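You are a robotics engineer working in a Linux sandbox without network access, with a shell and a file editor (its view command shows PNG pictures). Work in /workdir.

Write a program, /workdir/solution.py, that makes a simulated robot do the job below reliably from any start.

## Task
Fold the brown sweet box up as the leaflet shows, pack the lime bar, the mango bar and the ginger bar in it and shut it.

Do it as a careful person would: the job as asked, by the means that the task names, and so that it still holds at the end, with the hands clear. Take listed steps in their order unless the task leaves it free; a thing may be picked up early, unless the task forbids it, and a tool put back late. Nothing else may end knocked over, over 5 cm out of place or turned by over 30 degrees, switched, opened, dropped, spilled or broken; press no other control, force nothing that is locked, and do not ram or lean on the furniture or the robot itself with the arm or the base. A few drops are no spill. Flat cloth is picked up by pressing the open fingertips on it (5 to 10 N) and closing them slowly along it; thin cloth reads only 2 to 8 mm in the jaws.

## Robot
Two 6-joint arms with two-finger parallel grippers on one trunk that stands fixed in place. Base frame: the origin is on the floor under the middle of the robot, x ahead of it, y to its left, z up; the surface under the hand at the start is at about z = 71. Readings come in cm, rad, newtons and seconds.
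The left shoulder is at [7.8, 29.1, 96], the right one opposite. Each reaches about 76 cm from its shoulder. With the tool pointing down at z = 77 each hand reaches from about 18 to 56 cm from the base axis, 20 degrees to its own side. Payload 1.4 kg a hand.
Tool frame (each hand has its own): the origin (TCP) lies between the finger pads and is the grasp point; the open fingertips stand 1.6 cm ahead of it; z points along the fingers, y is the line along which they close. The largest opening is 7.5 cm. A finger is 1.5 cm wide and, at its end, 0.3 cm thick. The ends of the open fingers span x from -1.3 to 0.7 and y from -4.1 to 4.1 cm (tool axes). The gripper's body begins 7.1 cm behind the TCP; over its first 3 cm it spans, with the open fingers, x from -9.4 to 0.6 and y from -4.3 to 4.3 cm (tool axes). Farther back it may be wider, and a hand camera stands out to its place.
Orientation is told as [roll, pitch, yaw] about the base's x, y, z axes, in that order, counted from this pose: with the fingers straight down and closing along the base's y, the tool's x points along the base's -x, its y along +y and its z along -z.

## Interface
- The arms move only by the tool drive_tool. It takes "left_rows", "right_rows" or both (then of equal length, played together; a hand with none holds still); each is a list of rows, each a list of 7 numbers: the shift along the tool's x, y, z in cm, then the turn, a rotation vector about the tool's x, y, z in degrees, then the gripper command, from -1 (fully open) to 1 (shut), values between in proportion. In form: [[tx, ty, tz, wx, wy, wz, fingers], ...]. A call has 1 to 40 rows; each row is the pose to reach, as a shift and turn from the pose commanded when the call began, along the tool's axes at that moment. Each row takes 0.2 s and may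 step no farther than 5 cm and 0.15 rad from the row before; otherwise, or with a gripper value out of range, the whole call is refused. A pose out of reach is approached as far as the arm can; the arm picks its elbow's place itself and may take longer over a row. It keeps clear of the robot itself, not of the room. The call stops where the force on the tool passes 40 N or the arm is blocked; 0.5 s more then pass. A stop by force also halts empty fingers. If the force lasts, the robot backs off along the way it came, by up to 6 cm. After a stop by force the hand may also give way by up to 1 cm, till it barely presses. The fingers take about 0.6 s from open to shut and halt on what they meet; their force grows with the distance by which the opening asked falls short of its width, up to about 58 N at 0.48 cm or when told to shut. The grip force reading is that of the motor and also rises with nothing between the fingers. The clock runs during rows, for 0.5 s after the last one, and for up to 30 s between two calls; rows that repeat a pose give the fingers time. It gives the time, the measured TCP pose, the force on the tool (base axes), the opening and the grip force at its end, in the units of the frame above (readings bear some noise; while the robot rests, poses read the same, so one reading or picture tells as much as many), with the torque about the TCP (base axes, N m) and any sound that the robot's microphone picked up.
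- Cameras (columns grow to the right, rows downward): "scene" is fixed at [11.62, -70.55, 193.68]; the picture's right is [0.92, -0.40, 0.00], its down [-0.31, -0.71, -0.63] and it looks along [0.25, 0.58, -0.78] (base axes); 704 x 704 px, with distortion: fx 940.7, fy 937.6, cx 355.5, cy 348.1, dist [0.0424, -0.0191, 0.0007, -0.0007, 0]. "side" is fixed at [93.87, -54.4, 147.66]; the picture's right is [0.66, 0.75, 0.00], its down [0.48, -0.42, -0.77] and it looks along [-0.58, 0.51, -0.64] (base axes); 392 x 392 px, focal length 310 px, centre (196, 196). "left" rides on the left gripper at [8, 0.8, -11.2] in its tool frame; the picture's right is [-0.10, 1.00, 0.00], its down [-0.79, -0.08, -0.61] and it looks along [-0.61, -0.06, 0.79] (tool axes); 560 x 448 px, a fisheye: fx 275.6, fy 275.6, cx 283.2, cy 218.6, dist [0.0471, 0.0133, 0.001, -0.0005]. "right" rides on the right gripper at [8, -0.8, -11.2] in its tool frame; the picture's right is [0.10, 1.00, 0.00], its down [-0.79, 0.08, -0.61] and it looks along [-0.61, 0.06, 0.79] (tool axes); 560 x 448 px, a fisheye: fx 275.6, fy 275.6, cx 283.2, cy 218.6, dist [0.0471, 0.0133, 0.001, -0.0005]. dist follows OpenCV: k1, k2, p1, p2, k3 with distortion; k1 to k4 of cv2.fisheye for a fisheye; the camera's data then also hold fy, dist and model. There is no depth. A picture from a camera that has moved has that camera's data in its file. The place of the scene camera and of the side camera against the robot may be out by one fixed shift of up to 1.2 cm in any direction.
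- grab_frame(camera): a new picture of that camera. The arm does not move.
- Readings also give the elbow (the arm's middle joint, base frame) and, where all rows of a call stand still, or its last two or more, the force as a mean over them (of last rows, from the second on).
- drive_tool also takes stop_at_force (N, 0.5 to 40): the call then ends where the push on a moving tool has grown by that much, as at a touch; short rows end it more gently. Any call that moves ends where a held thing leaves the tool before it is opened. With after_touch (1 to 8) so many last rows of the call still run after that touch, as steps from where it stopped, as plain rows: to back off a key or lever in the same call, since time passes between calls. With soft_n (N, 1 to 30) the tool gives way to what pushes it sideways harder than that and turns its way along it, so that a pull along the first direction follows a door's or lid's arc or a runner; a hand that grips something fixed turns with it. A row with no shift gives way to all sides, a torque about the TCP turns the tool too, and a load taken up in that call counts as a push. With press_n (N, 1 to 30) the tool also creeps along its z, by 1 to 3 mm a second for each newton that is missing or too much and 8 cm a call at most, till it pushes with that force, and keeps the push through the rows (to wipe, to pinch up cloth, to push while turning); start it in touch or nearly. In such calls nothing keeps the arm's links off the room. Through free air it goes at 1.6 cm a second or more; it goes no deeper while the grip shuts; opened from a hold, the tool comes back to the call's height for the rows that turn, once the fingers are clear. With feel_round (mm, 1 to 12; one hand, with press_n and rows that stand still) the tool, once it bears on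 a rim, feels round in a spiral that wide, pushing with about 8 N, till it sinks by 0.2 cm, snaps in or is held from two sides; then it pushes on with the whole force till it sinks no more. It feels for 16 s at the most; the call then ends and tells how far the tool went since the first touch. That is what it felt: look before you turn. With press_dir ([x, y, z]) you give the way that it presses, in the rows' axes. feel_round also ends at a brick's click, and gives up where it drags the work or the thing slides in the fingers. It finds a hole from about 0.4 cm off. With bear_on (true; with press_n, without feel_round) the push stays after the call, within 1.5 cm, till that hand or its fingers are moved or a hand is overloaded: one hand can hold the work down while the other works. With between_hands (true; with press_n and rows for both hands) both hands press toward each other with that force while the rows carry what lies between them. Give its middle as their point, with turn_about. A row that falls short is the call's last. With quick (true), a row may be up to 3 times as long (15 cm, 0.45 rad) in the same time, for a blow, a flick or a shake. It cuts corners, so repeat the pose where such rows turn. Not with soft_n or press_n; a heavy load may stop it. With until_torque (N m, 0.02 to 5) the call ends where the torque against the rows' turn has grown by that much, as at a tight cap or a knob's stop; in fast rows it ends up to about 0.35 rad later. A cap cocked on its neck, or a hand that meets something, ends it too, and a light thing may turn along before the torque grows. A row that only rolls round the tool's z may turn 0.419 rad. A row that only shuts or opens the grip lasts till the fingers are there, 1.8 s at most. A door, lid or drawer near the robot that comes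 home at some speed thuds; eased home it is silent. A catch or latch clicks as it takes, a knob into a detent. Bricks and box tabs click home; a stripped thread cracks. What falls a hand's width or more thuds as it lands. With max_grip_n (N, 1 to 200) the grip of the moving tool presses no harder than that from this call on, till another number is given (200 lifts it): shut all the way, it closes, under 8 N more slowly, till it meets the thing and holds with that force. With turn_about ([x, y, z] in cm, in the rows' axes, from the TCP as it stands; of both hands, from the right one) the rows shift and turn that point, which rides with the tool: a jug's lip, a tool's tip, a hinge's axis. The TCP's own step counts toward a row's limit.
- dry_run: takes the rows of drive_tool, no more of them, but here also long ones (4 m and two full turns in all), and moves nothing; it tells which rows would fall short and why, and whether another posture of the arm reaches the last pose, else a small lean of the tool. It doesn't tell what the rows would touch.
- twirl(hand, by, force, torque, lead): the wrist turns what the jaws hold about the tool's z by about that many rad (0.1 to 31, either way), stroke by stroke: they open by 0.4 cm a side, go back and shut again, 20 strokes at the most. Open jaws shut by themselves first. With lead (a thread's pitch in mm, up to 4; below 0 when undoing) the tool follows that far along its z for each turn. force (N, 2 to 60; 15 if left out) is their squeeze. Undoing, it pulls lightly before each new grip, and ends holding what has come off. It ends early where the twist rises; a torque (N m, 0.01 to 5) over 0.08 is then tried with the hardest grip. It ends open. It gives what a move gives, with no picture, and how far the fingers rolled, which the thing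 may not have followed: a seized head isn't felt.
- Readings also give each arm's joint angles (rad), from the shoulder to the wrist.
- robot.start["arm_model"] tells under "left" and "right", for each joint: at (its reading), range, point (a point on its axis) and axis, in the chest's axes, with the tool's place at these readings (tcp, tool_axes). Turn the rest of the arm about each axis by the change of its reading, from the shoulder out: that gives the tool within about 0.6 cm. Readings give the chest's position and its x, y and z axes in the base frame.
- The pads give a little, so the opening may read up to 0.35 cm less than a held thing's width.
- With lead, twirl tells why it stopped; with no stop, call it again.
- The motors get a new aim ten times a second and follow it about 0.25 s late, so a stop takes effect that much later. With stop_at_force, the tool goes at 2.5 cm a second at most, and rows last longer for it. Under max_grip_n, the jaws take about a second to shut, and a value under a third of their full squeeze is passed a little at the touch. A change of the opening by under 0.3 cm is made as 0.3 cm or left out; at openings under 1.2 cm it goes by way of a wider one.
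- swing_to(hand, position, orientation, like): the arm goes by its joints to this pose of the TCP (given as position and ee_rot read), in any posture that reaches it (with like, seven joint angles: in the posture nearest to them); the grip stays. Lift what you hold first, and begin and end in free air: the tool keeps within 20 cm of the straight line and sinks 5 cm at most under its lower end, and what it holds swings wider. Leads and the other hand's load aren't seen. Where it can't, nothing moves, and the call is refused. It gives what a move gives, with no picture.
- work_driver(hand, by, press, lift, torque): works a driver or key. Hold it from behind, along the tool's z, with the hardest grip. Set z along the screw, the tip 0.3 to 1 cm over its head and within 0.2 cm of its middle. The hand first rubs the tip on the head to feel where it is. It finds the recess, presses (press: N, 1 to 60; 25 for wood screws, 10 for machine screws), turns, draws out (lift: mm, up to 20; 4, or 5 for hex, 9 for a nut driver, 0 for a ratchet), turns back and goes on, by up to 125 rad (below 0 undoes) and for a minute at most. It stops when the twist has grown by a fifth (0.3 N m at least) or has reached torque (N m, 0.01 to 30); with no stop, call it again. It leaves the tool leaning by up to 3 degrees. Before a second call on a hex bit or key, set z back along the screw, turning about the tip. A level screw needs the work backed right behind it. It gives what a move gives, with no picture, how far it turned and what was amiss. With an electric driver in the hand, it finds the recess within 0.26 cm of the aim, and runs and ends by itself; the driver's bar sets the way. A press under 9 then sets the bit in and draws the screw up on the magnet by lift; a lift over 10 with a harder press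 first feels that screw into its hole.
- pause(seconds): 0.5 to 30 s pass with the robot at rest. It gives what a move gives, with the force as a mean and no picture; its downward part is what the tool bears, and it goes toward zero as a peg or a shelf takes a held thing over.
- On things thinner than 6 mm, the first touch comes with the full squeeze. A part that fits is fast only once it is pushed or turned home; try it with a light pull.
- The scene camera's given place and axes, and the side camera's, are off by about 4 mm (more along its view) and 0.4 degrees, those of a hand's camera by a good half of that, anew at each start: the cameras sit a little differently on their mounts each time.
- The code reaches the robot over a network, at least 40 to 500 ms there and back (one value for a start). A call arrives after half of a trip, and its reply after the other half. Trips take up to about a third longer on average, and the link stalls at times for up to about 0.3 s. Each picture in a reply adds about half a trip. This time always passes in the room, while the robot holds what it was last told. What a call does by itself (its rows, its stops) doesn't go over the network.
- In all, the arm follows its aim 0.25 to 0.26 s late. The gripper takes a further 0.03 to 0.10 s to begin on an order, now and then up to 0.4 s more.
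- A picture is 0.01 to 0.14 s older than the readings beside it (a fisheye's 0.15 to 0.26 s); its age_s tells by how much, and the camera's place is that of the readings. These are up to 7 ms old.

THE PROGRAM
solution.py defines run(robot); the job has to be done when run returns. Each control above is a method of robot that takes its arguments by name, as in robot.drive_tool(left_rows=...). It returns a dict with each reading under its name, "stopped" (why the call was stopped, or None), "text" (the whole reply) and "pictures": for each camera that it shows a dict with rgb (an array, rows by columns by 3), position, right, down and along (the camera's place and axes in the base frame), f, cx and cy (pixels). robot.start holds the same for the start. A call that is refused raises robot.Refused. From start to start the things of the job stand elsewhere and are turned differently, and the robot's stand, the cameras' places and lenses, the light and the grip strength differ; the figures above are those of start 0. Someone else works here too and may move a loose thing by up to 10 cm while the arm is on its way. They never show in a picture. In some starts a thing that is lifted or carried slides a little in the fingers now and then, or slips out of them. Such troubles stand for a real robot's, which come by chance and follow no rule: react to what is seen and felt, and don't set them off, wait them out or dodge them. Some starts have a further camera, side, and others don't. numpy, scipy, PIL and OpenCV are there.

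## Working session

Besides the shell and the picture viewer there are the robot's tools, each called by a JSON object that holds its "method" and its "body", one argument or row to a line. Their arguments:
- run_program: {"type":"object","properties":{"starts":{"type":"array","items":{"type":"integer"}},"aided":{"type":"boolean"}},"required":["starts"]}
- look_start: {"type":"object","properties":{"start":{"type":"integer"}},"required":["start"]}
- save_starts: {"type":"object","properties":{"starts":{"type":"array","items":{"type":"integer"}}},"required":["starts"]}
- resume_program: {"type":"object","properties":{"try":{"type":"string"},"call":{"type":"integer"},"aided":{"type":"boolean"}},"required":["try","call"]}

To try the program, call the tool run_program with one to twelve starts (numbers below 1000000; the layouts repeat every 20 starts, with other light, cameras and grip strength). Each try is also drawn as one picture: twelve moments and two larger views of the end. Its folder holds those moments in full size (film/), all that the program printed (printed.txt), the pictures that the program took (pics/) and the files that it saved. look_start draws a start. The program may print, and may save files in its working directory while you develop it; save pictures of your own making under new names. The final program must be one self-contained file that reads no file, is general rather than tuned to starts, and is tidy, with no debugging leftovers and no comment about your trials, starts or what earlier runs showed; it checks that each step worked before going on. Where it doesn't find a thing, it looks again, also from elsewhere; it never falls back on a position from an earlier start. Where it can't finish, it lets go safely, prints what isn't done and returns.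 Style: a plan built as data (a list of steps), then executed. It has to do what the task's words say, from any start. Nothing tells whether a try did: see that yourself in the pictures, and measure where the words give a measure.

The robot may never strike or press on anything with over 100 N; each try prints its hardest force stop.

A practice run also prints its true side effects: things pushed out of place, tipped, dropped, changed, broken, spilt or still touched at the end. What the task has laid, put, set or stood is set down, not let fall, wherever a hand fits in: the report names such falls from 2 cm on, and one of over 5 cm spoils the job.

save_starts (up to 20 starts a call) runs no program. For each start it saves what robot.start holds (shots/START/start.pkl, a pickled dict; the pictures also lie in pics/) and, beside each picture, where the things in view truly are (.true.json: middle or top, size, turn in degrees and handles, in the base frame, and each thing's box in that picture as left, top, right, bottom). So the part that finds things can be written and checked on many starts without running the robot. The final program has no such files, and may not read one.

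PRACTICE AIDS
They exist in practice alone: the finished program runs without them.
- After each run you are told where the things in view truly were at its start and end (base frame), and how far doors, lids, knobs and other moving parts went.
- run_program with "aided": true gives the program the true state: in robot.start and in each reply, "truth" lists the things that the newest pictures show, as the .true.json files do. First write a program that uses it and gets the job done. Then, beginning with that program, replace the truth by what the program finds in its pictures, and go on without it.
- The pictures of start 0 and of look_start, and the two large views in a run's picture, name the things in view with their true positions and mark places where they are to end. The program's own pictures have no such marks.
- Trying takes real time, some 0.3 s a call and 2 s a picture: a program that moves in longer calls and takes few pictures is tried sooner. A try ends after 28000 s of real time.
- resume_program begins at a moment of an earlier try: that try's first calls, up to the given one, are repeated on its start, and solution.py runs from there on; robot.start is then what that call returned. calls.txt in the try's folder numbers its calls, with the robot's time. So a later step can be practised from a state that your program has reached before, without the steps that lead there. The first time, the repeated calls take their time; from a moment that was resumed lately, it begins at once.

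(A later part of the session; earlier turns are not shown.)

```bash
cd /workdir && wc -l src/*.py dev/*.py && ls runs | tail -20
```

```text
    71 src/a_geo.py
   192 src/b_arm.py
   127 src/c_box.py
   228 src/d_fit.py
   142 src/e_world.py
   221 src/f_rig.py
   194 src/h_pliers.py
    64 src/j_slide.py
    83 src/k_ears.py
   147 src/l_front.py
    13 dev/bench.py
    15 dev/e1.py
    18 dev/e10.py
    28 dev/e11.py
    29 dev/e12.py
    26 dev/e2.py
    14 dev/e3.py
    16 dev/e4.py
    22 dev/e5.py
    25 dev/e6.py
    24 dev/e7.py
    27 dev/e8.py
    13 dev/e9.py
    23 dev/ev.py
    11 dev/guard.py
    91 dev/harness.py
    34 dev/kin.py
     4 dev/lg.py
    30 dev/lib.py
    14 dev/mk.py
    35 dev/mock.py
     1 dev/model.py
    11 dev/pics.py
    20 dev/sheet.py
     6 dev/st.py
    19 dev/t1.py
    14 dev/t10.py
     8 dev/t11.py
    12 dev/t12.py
     8 dev/t13.py
     5 dev/t14.py
     6 dev/t15.py
    15 dev/t16.py
    22 dev/t2.py
    27 dev/t3.py
    14 dev/t4.py
    11 dev/t5.py
    14 dev/t6.py
    10 dev/t7.py
    10 dev/t8.py
     9 dev/t9.py
    31 dev/util.py
    56 dev/vis0.py
    18 dev/x1.py
    61 dev/x2.py
    30 dev/x3.py
    11 dev/x4.py
     1 dev/x5.py
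    18 dev/x6.py
    18 dev/x7.py
    74 dev/xcal.py
    64 dev/xlib.py
  2605 total
041_start1
041_start16
042_start1
043_start1
044_start1
045_start1
046_start1
047_start1
048_start1
049_start1
050_start1
051_start1
052_start1
053_start1
054_start1
055_start1
056_start1
057_start1
058_start1
059_start1
```

```bash
cd /workdir && cat src/a_geo.py src/b_arm.py src/c_box.py
```

```text
"""Folds a mailer box from its flat blank, packs three bars and shuts it.

Lengths are in cm, forces in N, and angles in degrees unless they are joint angles.
"""
import cv2
import numpy as np
from scipy.spatial.transform import Rotation

HANDS = ('left', 'right')
OTHER = {'left': 'right', 'right': 'left'}
EX, EY, EZ = np.eye(3)
DOWN = np.diag([-1.0, 1.0, -1.0])


class Failed(Exception):
    """A step cannot be finished."""


# ---------------------------------------------------------------- geometry

def unit(v):
    v = np.asarray(v, float)
    return v / (np.linalg.norm(v, axis=-1, keepdims=True) + 1e-12)


def cross(a, b):
    a, b = np.asarray(a, float), np.asarray(b, float)
    return a[..., [1, 2, 0]] * b[..., [2, 0, 1]] - a[..., [2, 0, 1]] * b[..., [1, 2, 0]]


def exp_rot(v):
    angle = np.sqrt(v[0] ** 2 + v[1] ** 2 + v[2] ** 2) + 1e-12
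    x, y, z = v[0] / angle, v[1] / angle, v[2] / angle
    k = np.array([[0, -z, y], [z, 0, -x], [-y, x, 0]])
    return np.eye(3) + np.sin(angle) * k + (1 - np.cos(angle)) * k @ k


def log_rot(R):
    return Rotation.from_matrix(R).as_rotvec()


def turn(axis, degrees):
    return exp_rot(np.asarray(axis, float) * np.radians(degrees))


def sin(degrees):
    return np.sin(np.radians(degrees))


def cos(degrees):
    return np.cos(np.radians(degrees))


def heading(v):
    return np.degrees(np.arctan2(v[1], v[0]))


def wrap(degrees):
    return (degrees + 180) % 360 - 180


def frame(z, y):
    """Tool axes with the fingers along z, closing along y."""
    z = unit(z)
    y = unit(np.asarray(y, float) - z * (np.asarray(y, float) @ z))
    return np.column_stack([cross(y, z), y, z])


def leaning(azimuth, tilt, roll):
    """Tool axes with the fingers tilted from straight down toward an azimuth, then rolled."""
    return turn(EZ, azimuth) @ turn(EY, -tilt) @ DOWN @ turn(EZ, roll)


# ---------------------------------------------------------------- the arms

TIP = 1.6
OPEN = 7.5
JOINTS = [0, 1, 3, 4, 5, 6]
WRIST_STOP = 1.44
MOST_BEND = 9.8, 0.31
STIFFNESS = np.array([80, 80, 80, 10, 10, 10.0])
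FRICTION = np.radians([0.08, 0.42, 0.3, 0.2, 0.11, 0.11])
SAG = np.radians([0, 0, 0.2, -0.05, 0, 0])
HAND_POINTS = np.array([(x, y, z) for x, z in ((0, 0), (-9.4, -8.7), (1, -8.7)) for y in (-4.3, 4.3)] + [(9.5, 0, -12.5)])
HAND_BALLS = np.array([(-0.5, 0, -1.5, 1.5), (-2.5, 0, -5.5, 3.2), (-1.5, 0, -10.5, 4.5), (-7, 0, -10.5, 4.5),
                       (4, 0, -12.5, 2), (8, 0, -12.7, 2.2), (-4.45, 0, -14.5, 3.8), (-4.45, 0, -18.2, 3.8)])
LINK_MASSES = np.array([1.47, 0.98, 0.47, 0.4, 0.7])


class Way:
    """A pose of the fingertips, with the opening and the force that they shall exert at a point."""

    def __init__(self, tip, R, gap, force=(0, 0, 0), at=None, straight=True):
        self.tip, self.R, self.gap = np.asarray(tip, float), R, gap
        self.force, self.straight = np.asarray(force, float), straight
        self.at = self.tip if at is None else np.asarray(at, float)

    def moved(self, shift=(0, 0, 0), gap=None, force=None):
        return Way(self.tip + shift, self.R, self.gap if gap is None else gap,
                   self.force if force is None else force, self.at + shift)

    def clearance(self, points):
        """How far points stay from the fingers and the gripper's body."""
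        x, y, z = ((points - self.tip) @ self.R).T
        finger = np.max([z, x - 0.6, 0.7 * (z - x - 0.8), np.abs(y) - self.gap / 2 - 0.3 + 0.23 * z,
                         self.gap / 2 - np.abs(y)], 0)
        body = np.max([z + 8.7, x - 1, -x - 9.4, np.abs(y) - 5], 0)
        return np.minimum(finger, body).min(initial=10)

    def wrench(self):
        return np.r_[self.force, cross(self.at - self.tip, self.force)]


class Arm:
    """Kinematics of one arm. Its errors: 6 joint offsets, 6 of the camera's mount, 4 joints' flex, 3 of its foot."""

    SPREAD = np.r_[0.015, 0.02, 0.02, 0.04, 0.04, 0.04, [0.2] * 3, [0.003] * 3, 0.0007, 0.0007, 0.003, 0.003, 1, 1, 0.5]

    def __init__(self, start, name):
        model, chest = start['arm_model'][name], np.array(start['chest axes']).T
        self.name = name
        self.zero, self.range = np.array(model['at'])[JOINTS], np.array(model['range'])[JOINTS]
        self.points = np.array(model['point'])[JOINTS] @ chest.T + start['chest position']
        self.axes = unit(np.array(model['axis'])[JOINTS] @ chest.T)
        tcp, self.R0 = self.pose_in(start)
        self.tip0 = tcp + TIP * self.R0[:, 2]
        camera = start['pictures'][name]
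        u, _, v = np.linalg.svd(np.column_stack([camera['right'], camera['down'], camera['along']]))
        self.mount = self.R0.T @ u @ v, self.R0.T @ (camera['position'] - self.tip0)
        self.errors = np.r_[np.zeros(12), 0.001, 0.001, 0.008, 0.008, np.zeros(3)]
        self.load = np.zeros(6)
        self.read(start)
        self.command, self.aim, self.gap = self.q.copy(), self.q.copy(), OPEN
        self.drag, self.adrift = np.zeros(6), False

    def pose_in(self, reply):
        R = Rotation.from_euler('xyz', reply[self.name + '_ee_rot']).as_matrix() @ DOWN
        return np.array(reply[self.name + '_position'], float), R

    def read(self, reply):
        if self.name + '_position' in reply:
            tcp, R = self.pose_in(reply)
            self.q = self.solve(tcp + TIP * R[:, 2], R, np.array(reply[self.name + '_joint angles'])[JOINTS], 1)[0]
            self.opening, self.grip = reply[self.name + '_finger_gap'], reply[self.name + '_gripper_force']

    def anchor(self):
        """After a stop the robot takes the measured pose for its command."""
        self.command, self.aim, self.load, self.adrift = self.q.copy(), self.q.copy(), np.zeros(6), True

    def chain(self, q):
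        """The fingertips' place, the tool's axes, and a point and the axis of each joint."""
        R, t, points, axes = np.eye(3), np.zeros(3), [], []
        for point, axis, angle in zip(self.points, self.axes, q - self.zero):
            points.append(R @ point + t)
            axes.append(R @ axis)
            Q = exp_rot(axis * angle)
            R, t = R @ Q, t + R @ (point - Q @ point)
        return R @ self.tip0 + t, R @ self.R0, np.array(points), np.array(axes)

    def jacobian(self, q):
        tip, _, points, axes = self.chain(q)
        return np.vstack([cross(axes, tip - points).T, axes.T])

    def solve(self, tip, R, q, slack=0.0):
        """Joint angles for a pose, near the given ones, and by how much they miss it."""
        for _ in range(40):
            here, axes_here, points, axes = self.chain(q)
            miss = np.r_[tip - here, 20 * log_rot(R @ axes_here.T)]
            if np.abs(miss).max() < 0.003:
                break
            J = np.vstack([cross(axes, here - points).T, 20 * axes.T])
            step = np.linalg.solve(J.T @ J + 0.3 * np.eye(6), J.T @ miss)
            step *= min(1, 0.4 / (np.abs(step).max() + 1e-9))
            q = np.clip(q + step, self.range[:, 0] - slack, self.range[:, 1] + slack)
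        return q, np.linalg.norm(miss)

    def weight(self, q):
        """The torques of the links' weight."""
        tip, R, points, axes = self.chain(q)
        middles = np.vstack([(points[1:5] + points[2:]) / 2, points[5] + 0.27 * (tip - points[5]) - 1.5 * R[:, 0]])
        moments = cross(middles[None] - points[:, None], -0.0981 * EZ) * LINK_MASSES[:, None]
        carried = np.arange(1, 6)[None] >= np.arange(6)[:, None]
        return ((moments * carried[..., None]).sum(1) * axes).sum(1)

    def offset(self, q, load, errors=None):
        """What the joints truly stand beyond their readings."""
        errors = self.errors if errors is None else errors
        return errors[:6] + np.r_[0, errors[12:16], 0] * (self.weight(q) - load)

    def pose(self, errors=None):
        """Where the fingertips truly are, and the tool's true axes."""
        errors = self.errors if errors is None else errors
        tip, R = self.chain(self.q + self.offset(self.q, self.load, errors))[:2]
        return tip + errors[16:], R

    def aimed(self):
        """The true joint angles that the arm was last sent to, and their pose."""
        true = self.aim + self.offset(self.aim, self.load)
        tip, R = self.chain(true)[:2]
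        return true, tip + self.errors[16:], R

    def camera(self, errors):
        tip, R = self.pose(errors)
        return R @ exp_rot(errors[9:12]) @ self.mount[0], tip + R @ (self.mount[1] + errors[6:9])

    def parts(self):
        """Points round each finger, the gripper's body, the wrist and the forearm, as they truly stand."""
        tip, R = self.pose()
        half = self.opening / 2
        parts = [[(x, sign * y, -h) for h in np.linspace(0, 8.7, 4) for x in (0.6, -0.8 - h) for y in (half, half + 0.3 + 0.23 * h)]
                 for sign in (-1, 1)]
        parts.append([(x, y, z) for x in (-9.4, -4, 0.8) for y in np.linspace(-5, 5, 5) for z in (-8.7, -12, -15, -19)])
        corners = unit([(x, y, z) for x in (-1, 0, 1) for y in (-1, 0, 1) for z in (-1, 0, 1)])
        wrist = [ball[:3] + ball[3] * corners for ball in self.balls(self.q + self.offset(self.q, self.load))[7:]]
        return [np.array(part) @ R.T + tip for part in parts] + wrist

    def plan(self, way, seed):
        """For a way: the true joint angles, the readings to expect, the torques to exert, and the miss."""
        true, miss = self.solve(way.tip - self.errors[16:], way.R, seed, 0.15)
        J = self.jacobian(true)
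        load = 0.01 * J.T @ way.wrench()
        bent = J @ (load / STIFFNESS)
        load /= max(1, np.linalg.norm(bent[:3]) / MOST_BEND[0], np.linalg.norm(bent[3:]) / MOST_BEND[1])
        return true, true - self.offset(true, load), load, miss

    def balls(self, *postures):
        """The middles and radii of balls that fill the hand, the wrist and the forearm."""
        rows = []
        for q in postures:
            tip, R, points, _ = self.chain(q)
            hand = HAND_BALLS[:, :3] @ R.T + tip
            forearm = points[3] + np.linspace(0, 1, 6)[:, None] * (points[2] - points[3])
            middles = np.vstack([hand, points[4] + 0.5 * (points[4] - hand[-1]), forearm])
            rows.append(np.column_stack([middles + self.errors[16:], np.r_[HAND_BALLS[:, 3], [4] * 7]]))
        return np.vstack(rows)

    def room(self, ways=None):
        """The balls that the arm and its command take up, now or along some ways."""
        if ways is None:
            return self.balls(self.aimed()[0], self.command)
        plans = [self.plan(way, self.seed(way.tip)) for way in ways]
        return self.balls(*(q for true, aim, load, _ in plans for q in (true, aim + load / STIFFNESS)))

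    def margin(self, ways, other):
        """How far the joints stay from their stops, and the arm from the other's balls; below 0 where they do not."""
        least = np.inf
        q = self.seed(ways[0].tip)
        for way in ways:
            q, aim, load, miss = self.plan(way, q)
            command = aim + load / STIFFNESS
            room = np.minimum(np.minimum(aim, command) - self.range[:, 0], self.range[:, 1] - np.maximum(aim, command))
            balls = self.balls(q, command)
            apart = np.linalg.norm(balls[:, None, :3] - other[:, :3], axis=2) - balls[:, None, 3] - other[:, 3]
            least = min(least, room.min() - miss, WRIST_STOP - q[3], (min(aim[2], command[2]) - 0.35) / 2,
                        (balls[:10, 0] - balls[:10, 3]).min() / 40 - 0.35, (apart.min() - 1.0) / 25)
            if least < -0.1:
                break
        return least

    def seed(self, tip):
        """Joint angles with the tool straight down and the arm heading for a point."""
        swing = np.radians(heading(tip - self.points[0])) * self.axes[0, 2]
        return np.array([swing, 0.5, 1.45, 1.2, np.pi / 2, 0])


# ---------------------------------------------------------------- the blank
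# Box frame: the origin is the middle of the base, in the middle of the card; y runs toward the lid.

HALF_CARD = 0.15


def mirrored(points):
    return [(-x, y) for x, y in points[::-1]]


def symmetric(half):
    return half + mirrored(half)


def make_panels():
    """Name: (parent, point on the crease, way out from the crease, outline), all as they lie flat."""
    panels = {'base': (None, (0, 0), (1, 0), symmetric([(8.15, -7.15), (8.15, 7.15)]))}
    for side, sign in (('left', -1), ('right', 1)):
        def outline(points):
            return points if sign > 0 else mirrored(points)
        panels[side + ' side'] = ('base', (sign * 8.15, 0), (sign, 0),
                                  outline([(8.15, -6.85), (12.88, -6.85), (12.88, 6.85), (8.15, 6.85)]))
        panels[side + ' front ear'] = (side + ' side', (sign * 10.55, -6.85), (0, -1), outline(
            [(8.42, -6.85), (8.42, -13.0), (11.8, -13.0), (12.7, -11.0), (12.7, -6.85)]))
        panels[side + ' back ear'] = (side + ' side', (sign * 10.55, 6.85), (0, 1), outline(
            [(12.7, 6.85), (12.7, 10.3), (11.8, 12.2), (8.42, 12.2), (8.42, 6.85)]))
    panels['front wall'] = ('base', (0, -7.15), (0, -1), symmetric([(8.25, -11.85), (8.25, -7.15)]))
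    panels['wall top'] = ('front wall', (0, -11.85), (0, -1), symmetric([(7.9, -12.55), (7.9, -11.85)]))
    panels['inner wall'] = ('wall top', (0, -12.55), (0, -1), symmetric(
        [(2.7, -17.2), (2.9, -17.55), (6.0, -17.55), (6.2, -17.2), (7.6, -17.2), (7.87, -12.55)]))
    panels['back wall'] = ('base', (0, 7.15), (0, 1), symmetric([(8.15, 7.15), (8.15, 11.85)]))
    panels['lid'] = ('back wall', (0, 11.85), (0, 1), symmetric([(7.72, 11.85), (7.72, 25.17)]))
    panels['lid flap'] = ('lid', (0, 25.17), (0, 1), symmetric([(7.2, 25.17), (6.1, 29.1)]))
    wing = [(7.7, 12.5), (8.7, 12.75), (9.7, 13.6), (10.7, 14.9), (11.65, 16.7), (11.65, 23.0), (7.7, 24.5)]
    panels['left lid wing'] = ('lid', (-7.7, 18.55), (-1, 0), mirrored(wing))
    panels['right lid wing'] = ('lid', (7.7, 18.55), (1, 0), wing)
    return panels


class Blank:
    """The panels of the box, their creases and points along their edges."""

    GRID = 0.05
    SLOTS = [[(2.55, -6.85), (2.55, -6.4), (6.3, -6.4), (6.3, -6.85)]]

    def __init__(self):
        panels = make_panels()
        self.names = list(panels)
        self.index = {name: i for i, name in enumerate(self.names)}
        self.parent = [self.index.get(p[0]) for p in panels.values()]
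        self.pivot = np.array([(*p[1], 0) for p in panels.values()], float)
        self.out = np.array([(*p[2], 0) for p in panels.values()], float)
        self.axis = cross(self.out, EZ)
        self.outline = [np.array([(*v, 0) for v in p[3]], float) for p in panels.values()]
        self.below = np.eye(len(panels), dtype=bool)
        for i in range(1, len(panels)):
            self.below[:, i] |= self.below[:, self.parent[i]]
        self.map = np.full((1000, 600), -1, np.int8)
        for i, outline in enumerate(self.outline):
            mask = np.zeros(self.map.shape, np.uint8)
            cv2.fillPoly(mask, [np.round(self.cell(outline)).astype(np.int32)], 1)
            self.map[mask > 0] = i
        self.sample_edges()

    def cell(self, flat):
        return (flat[..., :2] + (15, 19)) / self.GRID

    def panel_at(self, flat):
        c = np.clip(np.round(self.cell(flat)), 0, (599, 999)).astype(int)
        return self.map[c[..., 1], c[..., 0]]

    def sample_edges(self):
        rows = []
        loops = list(enumerate(self.outline))
        loops += [(0, np.array([(*v, 0) for v in s])) for s in self.SLOTS + [mirrored(s) for s in self.SLOTS]]
        edge = 0
        for i, loop in loops:
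            for a, b in zip(loop, np.roll(loop, -1, 0)):
                length = np.linalg.norm(b - a)
                edge += 1
                if length < 0.9:
                    continue
                count = max(1, int((length - 0.4) / 0.5))
                normal = cross(unit(b - a), EZ)
                for s in 0.2 + (np.arange(count) + 0.5) / count * (length - 0.4):
                    p = a + s * (b - a) / length
                    beyond = self.panel_at(p + 0.12 * normal)
                    crease = i > 0 and beyond == self.parent[i]
                    if crease or beyond in (-1, i) or self.parent[beyond] != i:
                        rows.append((*p, *normal, i, edge, crease))
        rows = np.array(rows, float)
        self.points, self.normals = rows[:, :3], rows[:, 3:6]
        self.owner, self.edge, self.crease = rows[:, 6].astype(int), rows[:, 7].astype(int), rows[:, 8] > 0

    def fold(self, R0, t0, angles):
        """Rotation and shift of each panel, from where it lies in the flat blank."""
        R, t = [R0], [t0]
        for i in range(1, len(self.names)):
            Q, j = turn(self.axis[i], angles[i]), self.parent[i]
            R.append(R[j] @ Q)
            t.append(t[j] + R[j] @ (self.pivot[i] - Q @ self.pivot[i]))
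        return np.array(R), np.array(t)

    def depth(self, R, t, points, skip):
        """How far ahead of each point the ray from the origin to it first meets a panel."""
        eyes = -np.einsum('kji,kj->ki', R, t)[:, None]
        local = (points[None] - t[:, None]) @ R
        across = eyes[..., 2] - local[..., 2]
        s = (eyes[..., 2] / np.where(np.abs(across) < 1e-6, 1e-6, across)).clip(-1, 9)
        number = np.arange(len(R))[:, None]
        hit = (self.panel_at(eyes + s[..., None] * (local - eyes)) == number) & (s > 0) & (number != skip)
        return np.where(hit, (1 - s) * np.linalg.norm(points, axis=1), -np.inf).max(0)


BLANK = Blank()

# The flaps that are raised from the table: length, length of the crease, and half span and middle of the edge's grip.
FLAPS = {
    'left side': (4.73, 13.7, 2.5, 0),
    'right side': (4.73, 13.7, 2.5, 0),
    'inner wall': (4.65, 15.7, 1.2, 0),
    'left lid wing': (3.95, 12, 1.6, 0.8),
    'right lid wing': (3.95, 12, 1.6, -0.8),
    'lid flap': (3.93, 14.4, 2.5, 0),
}
```

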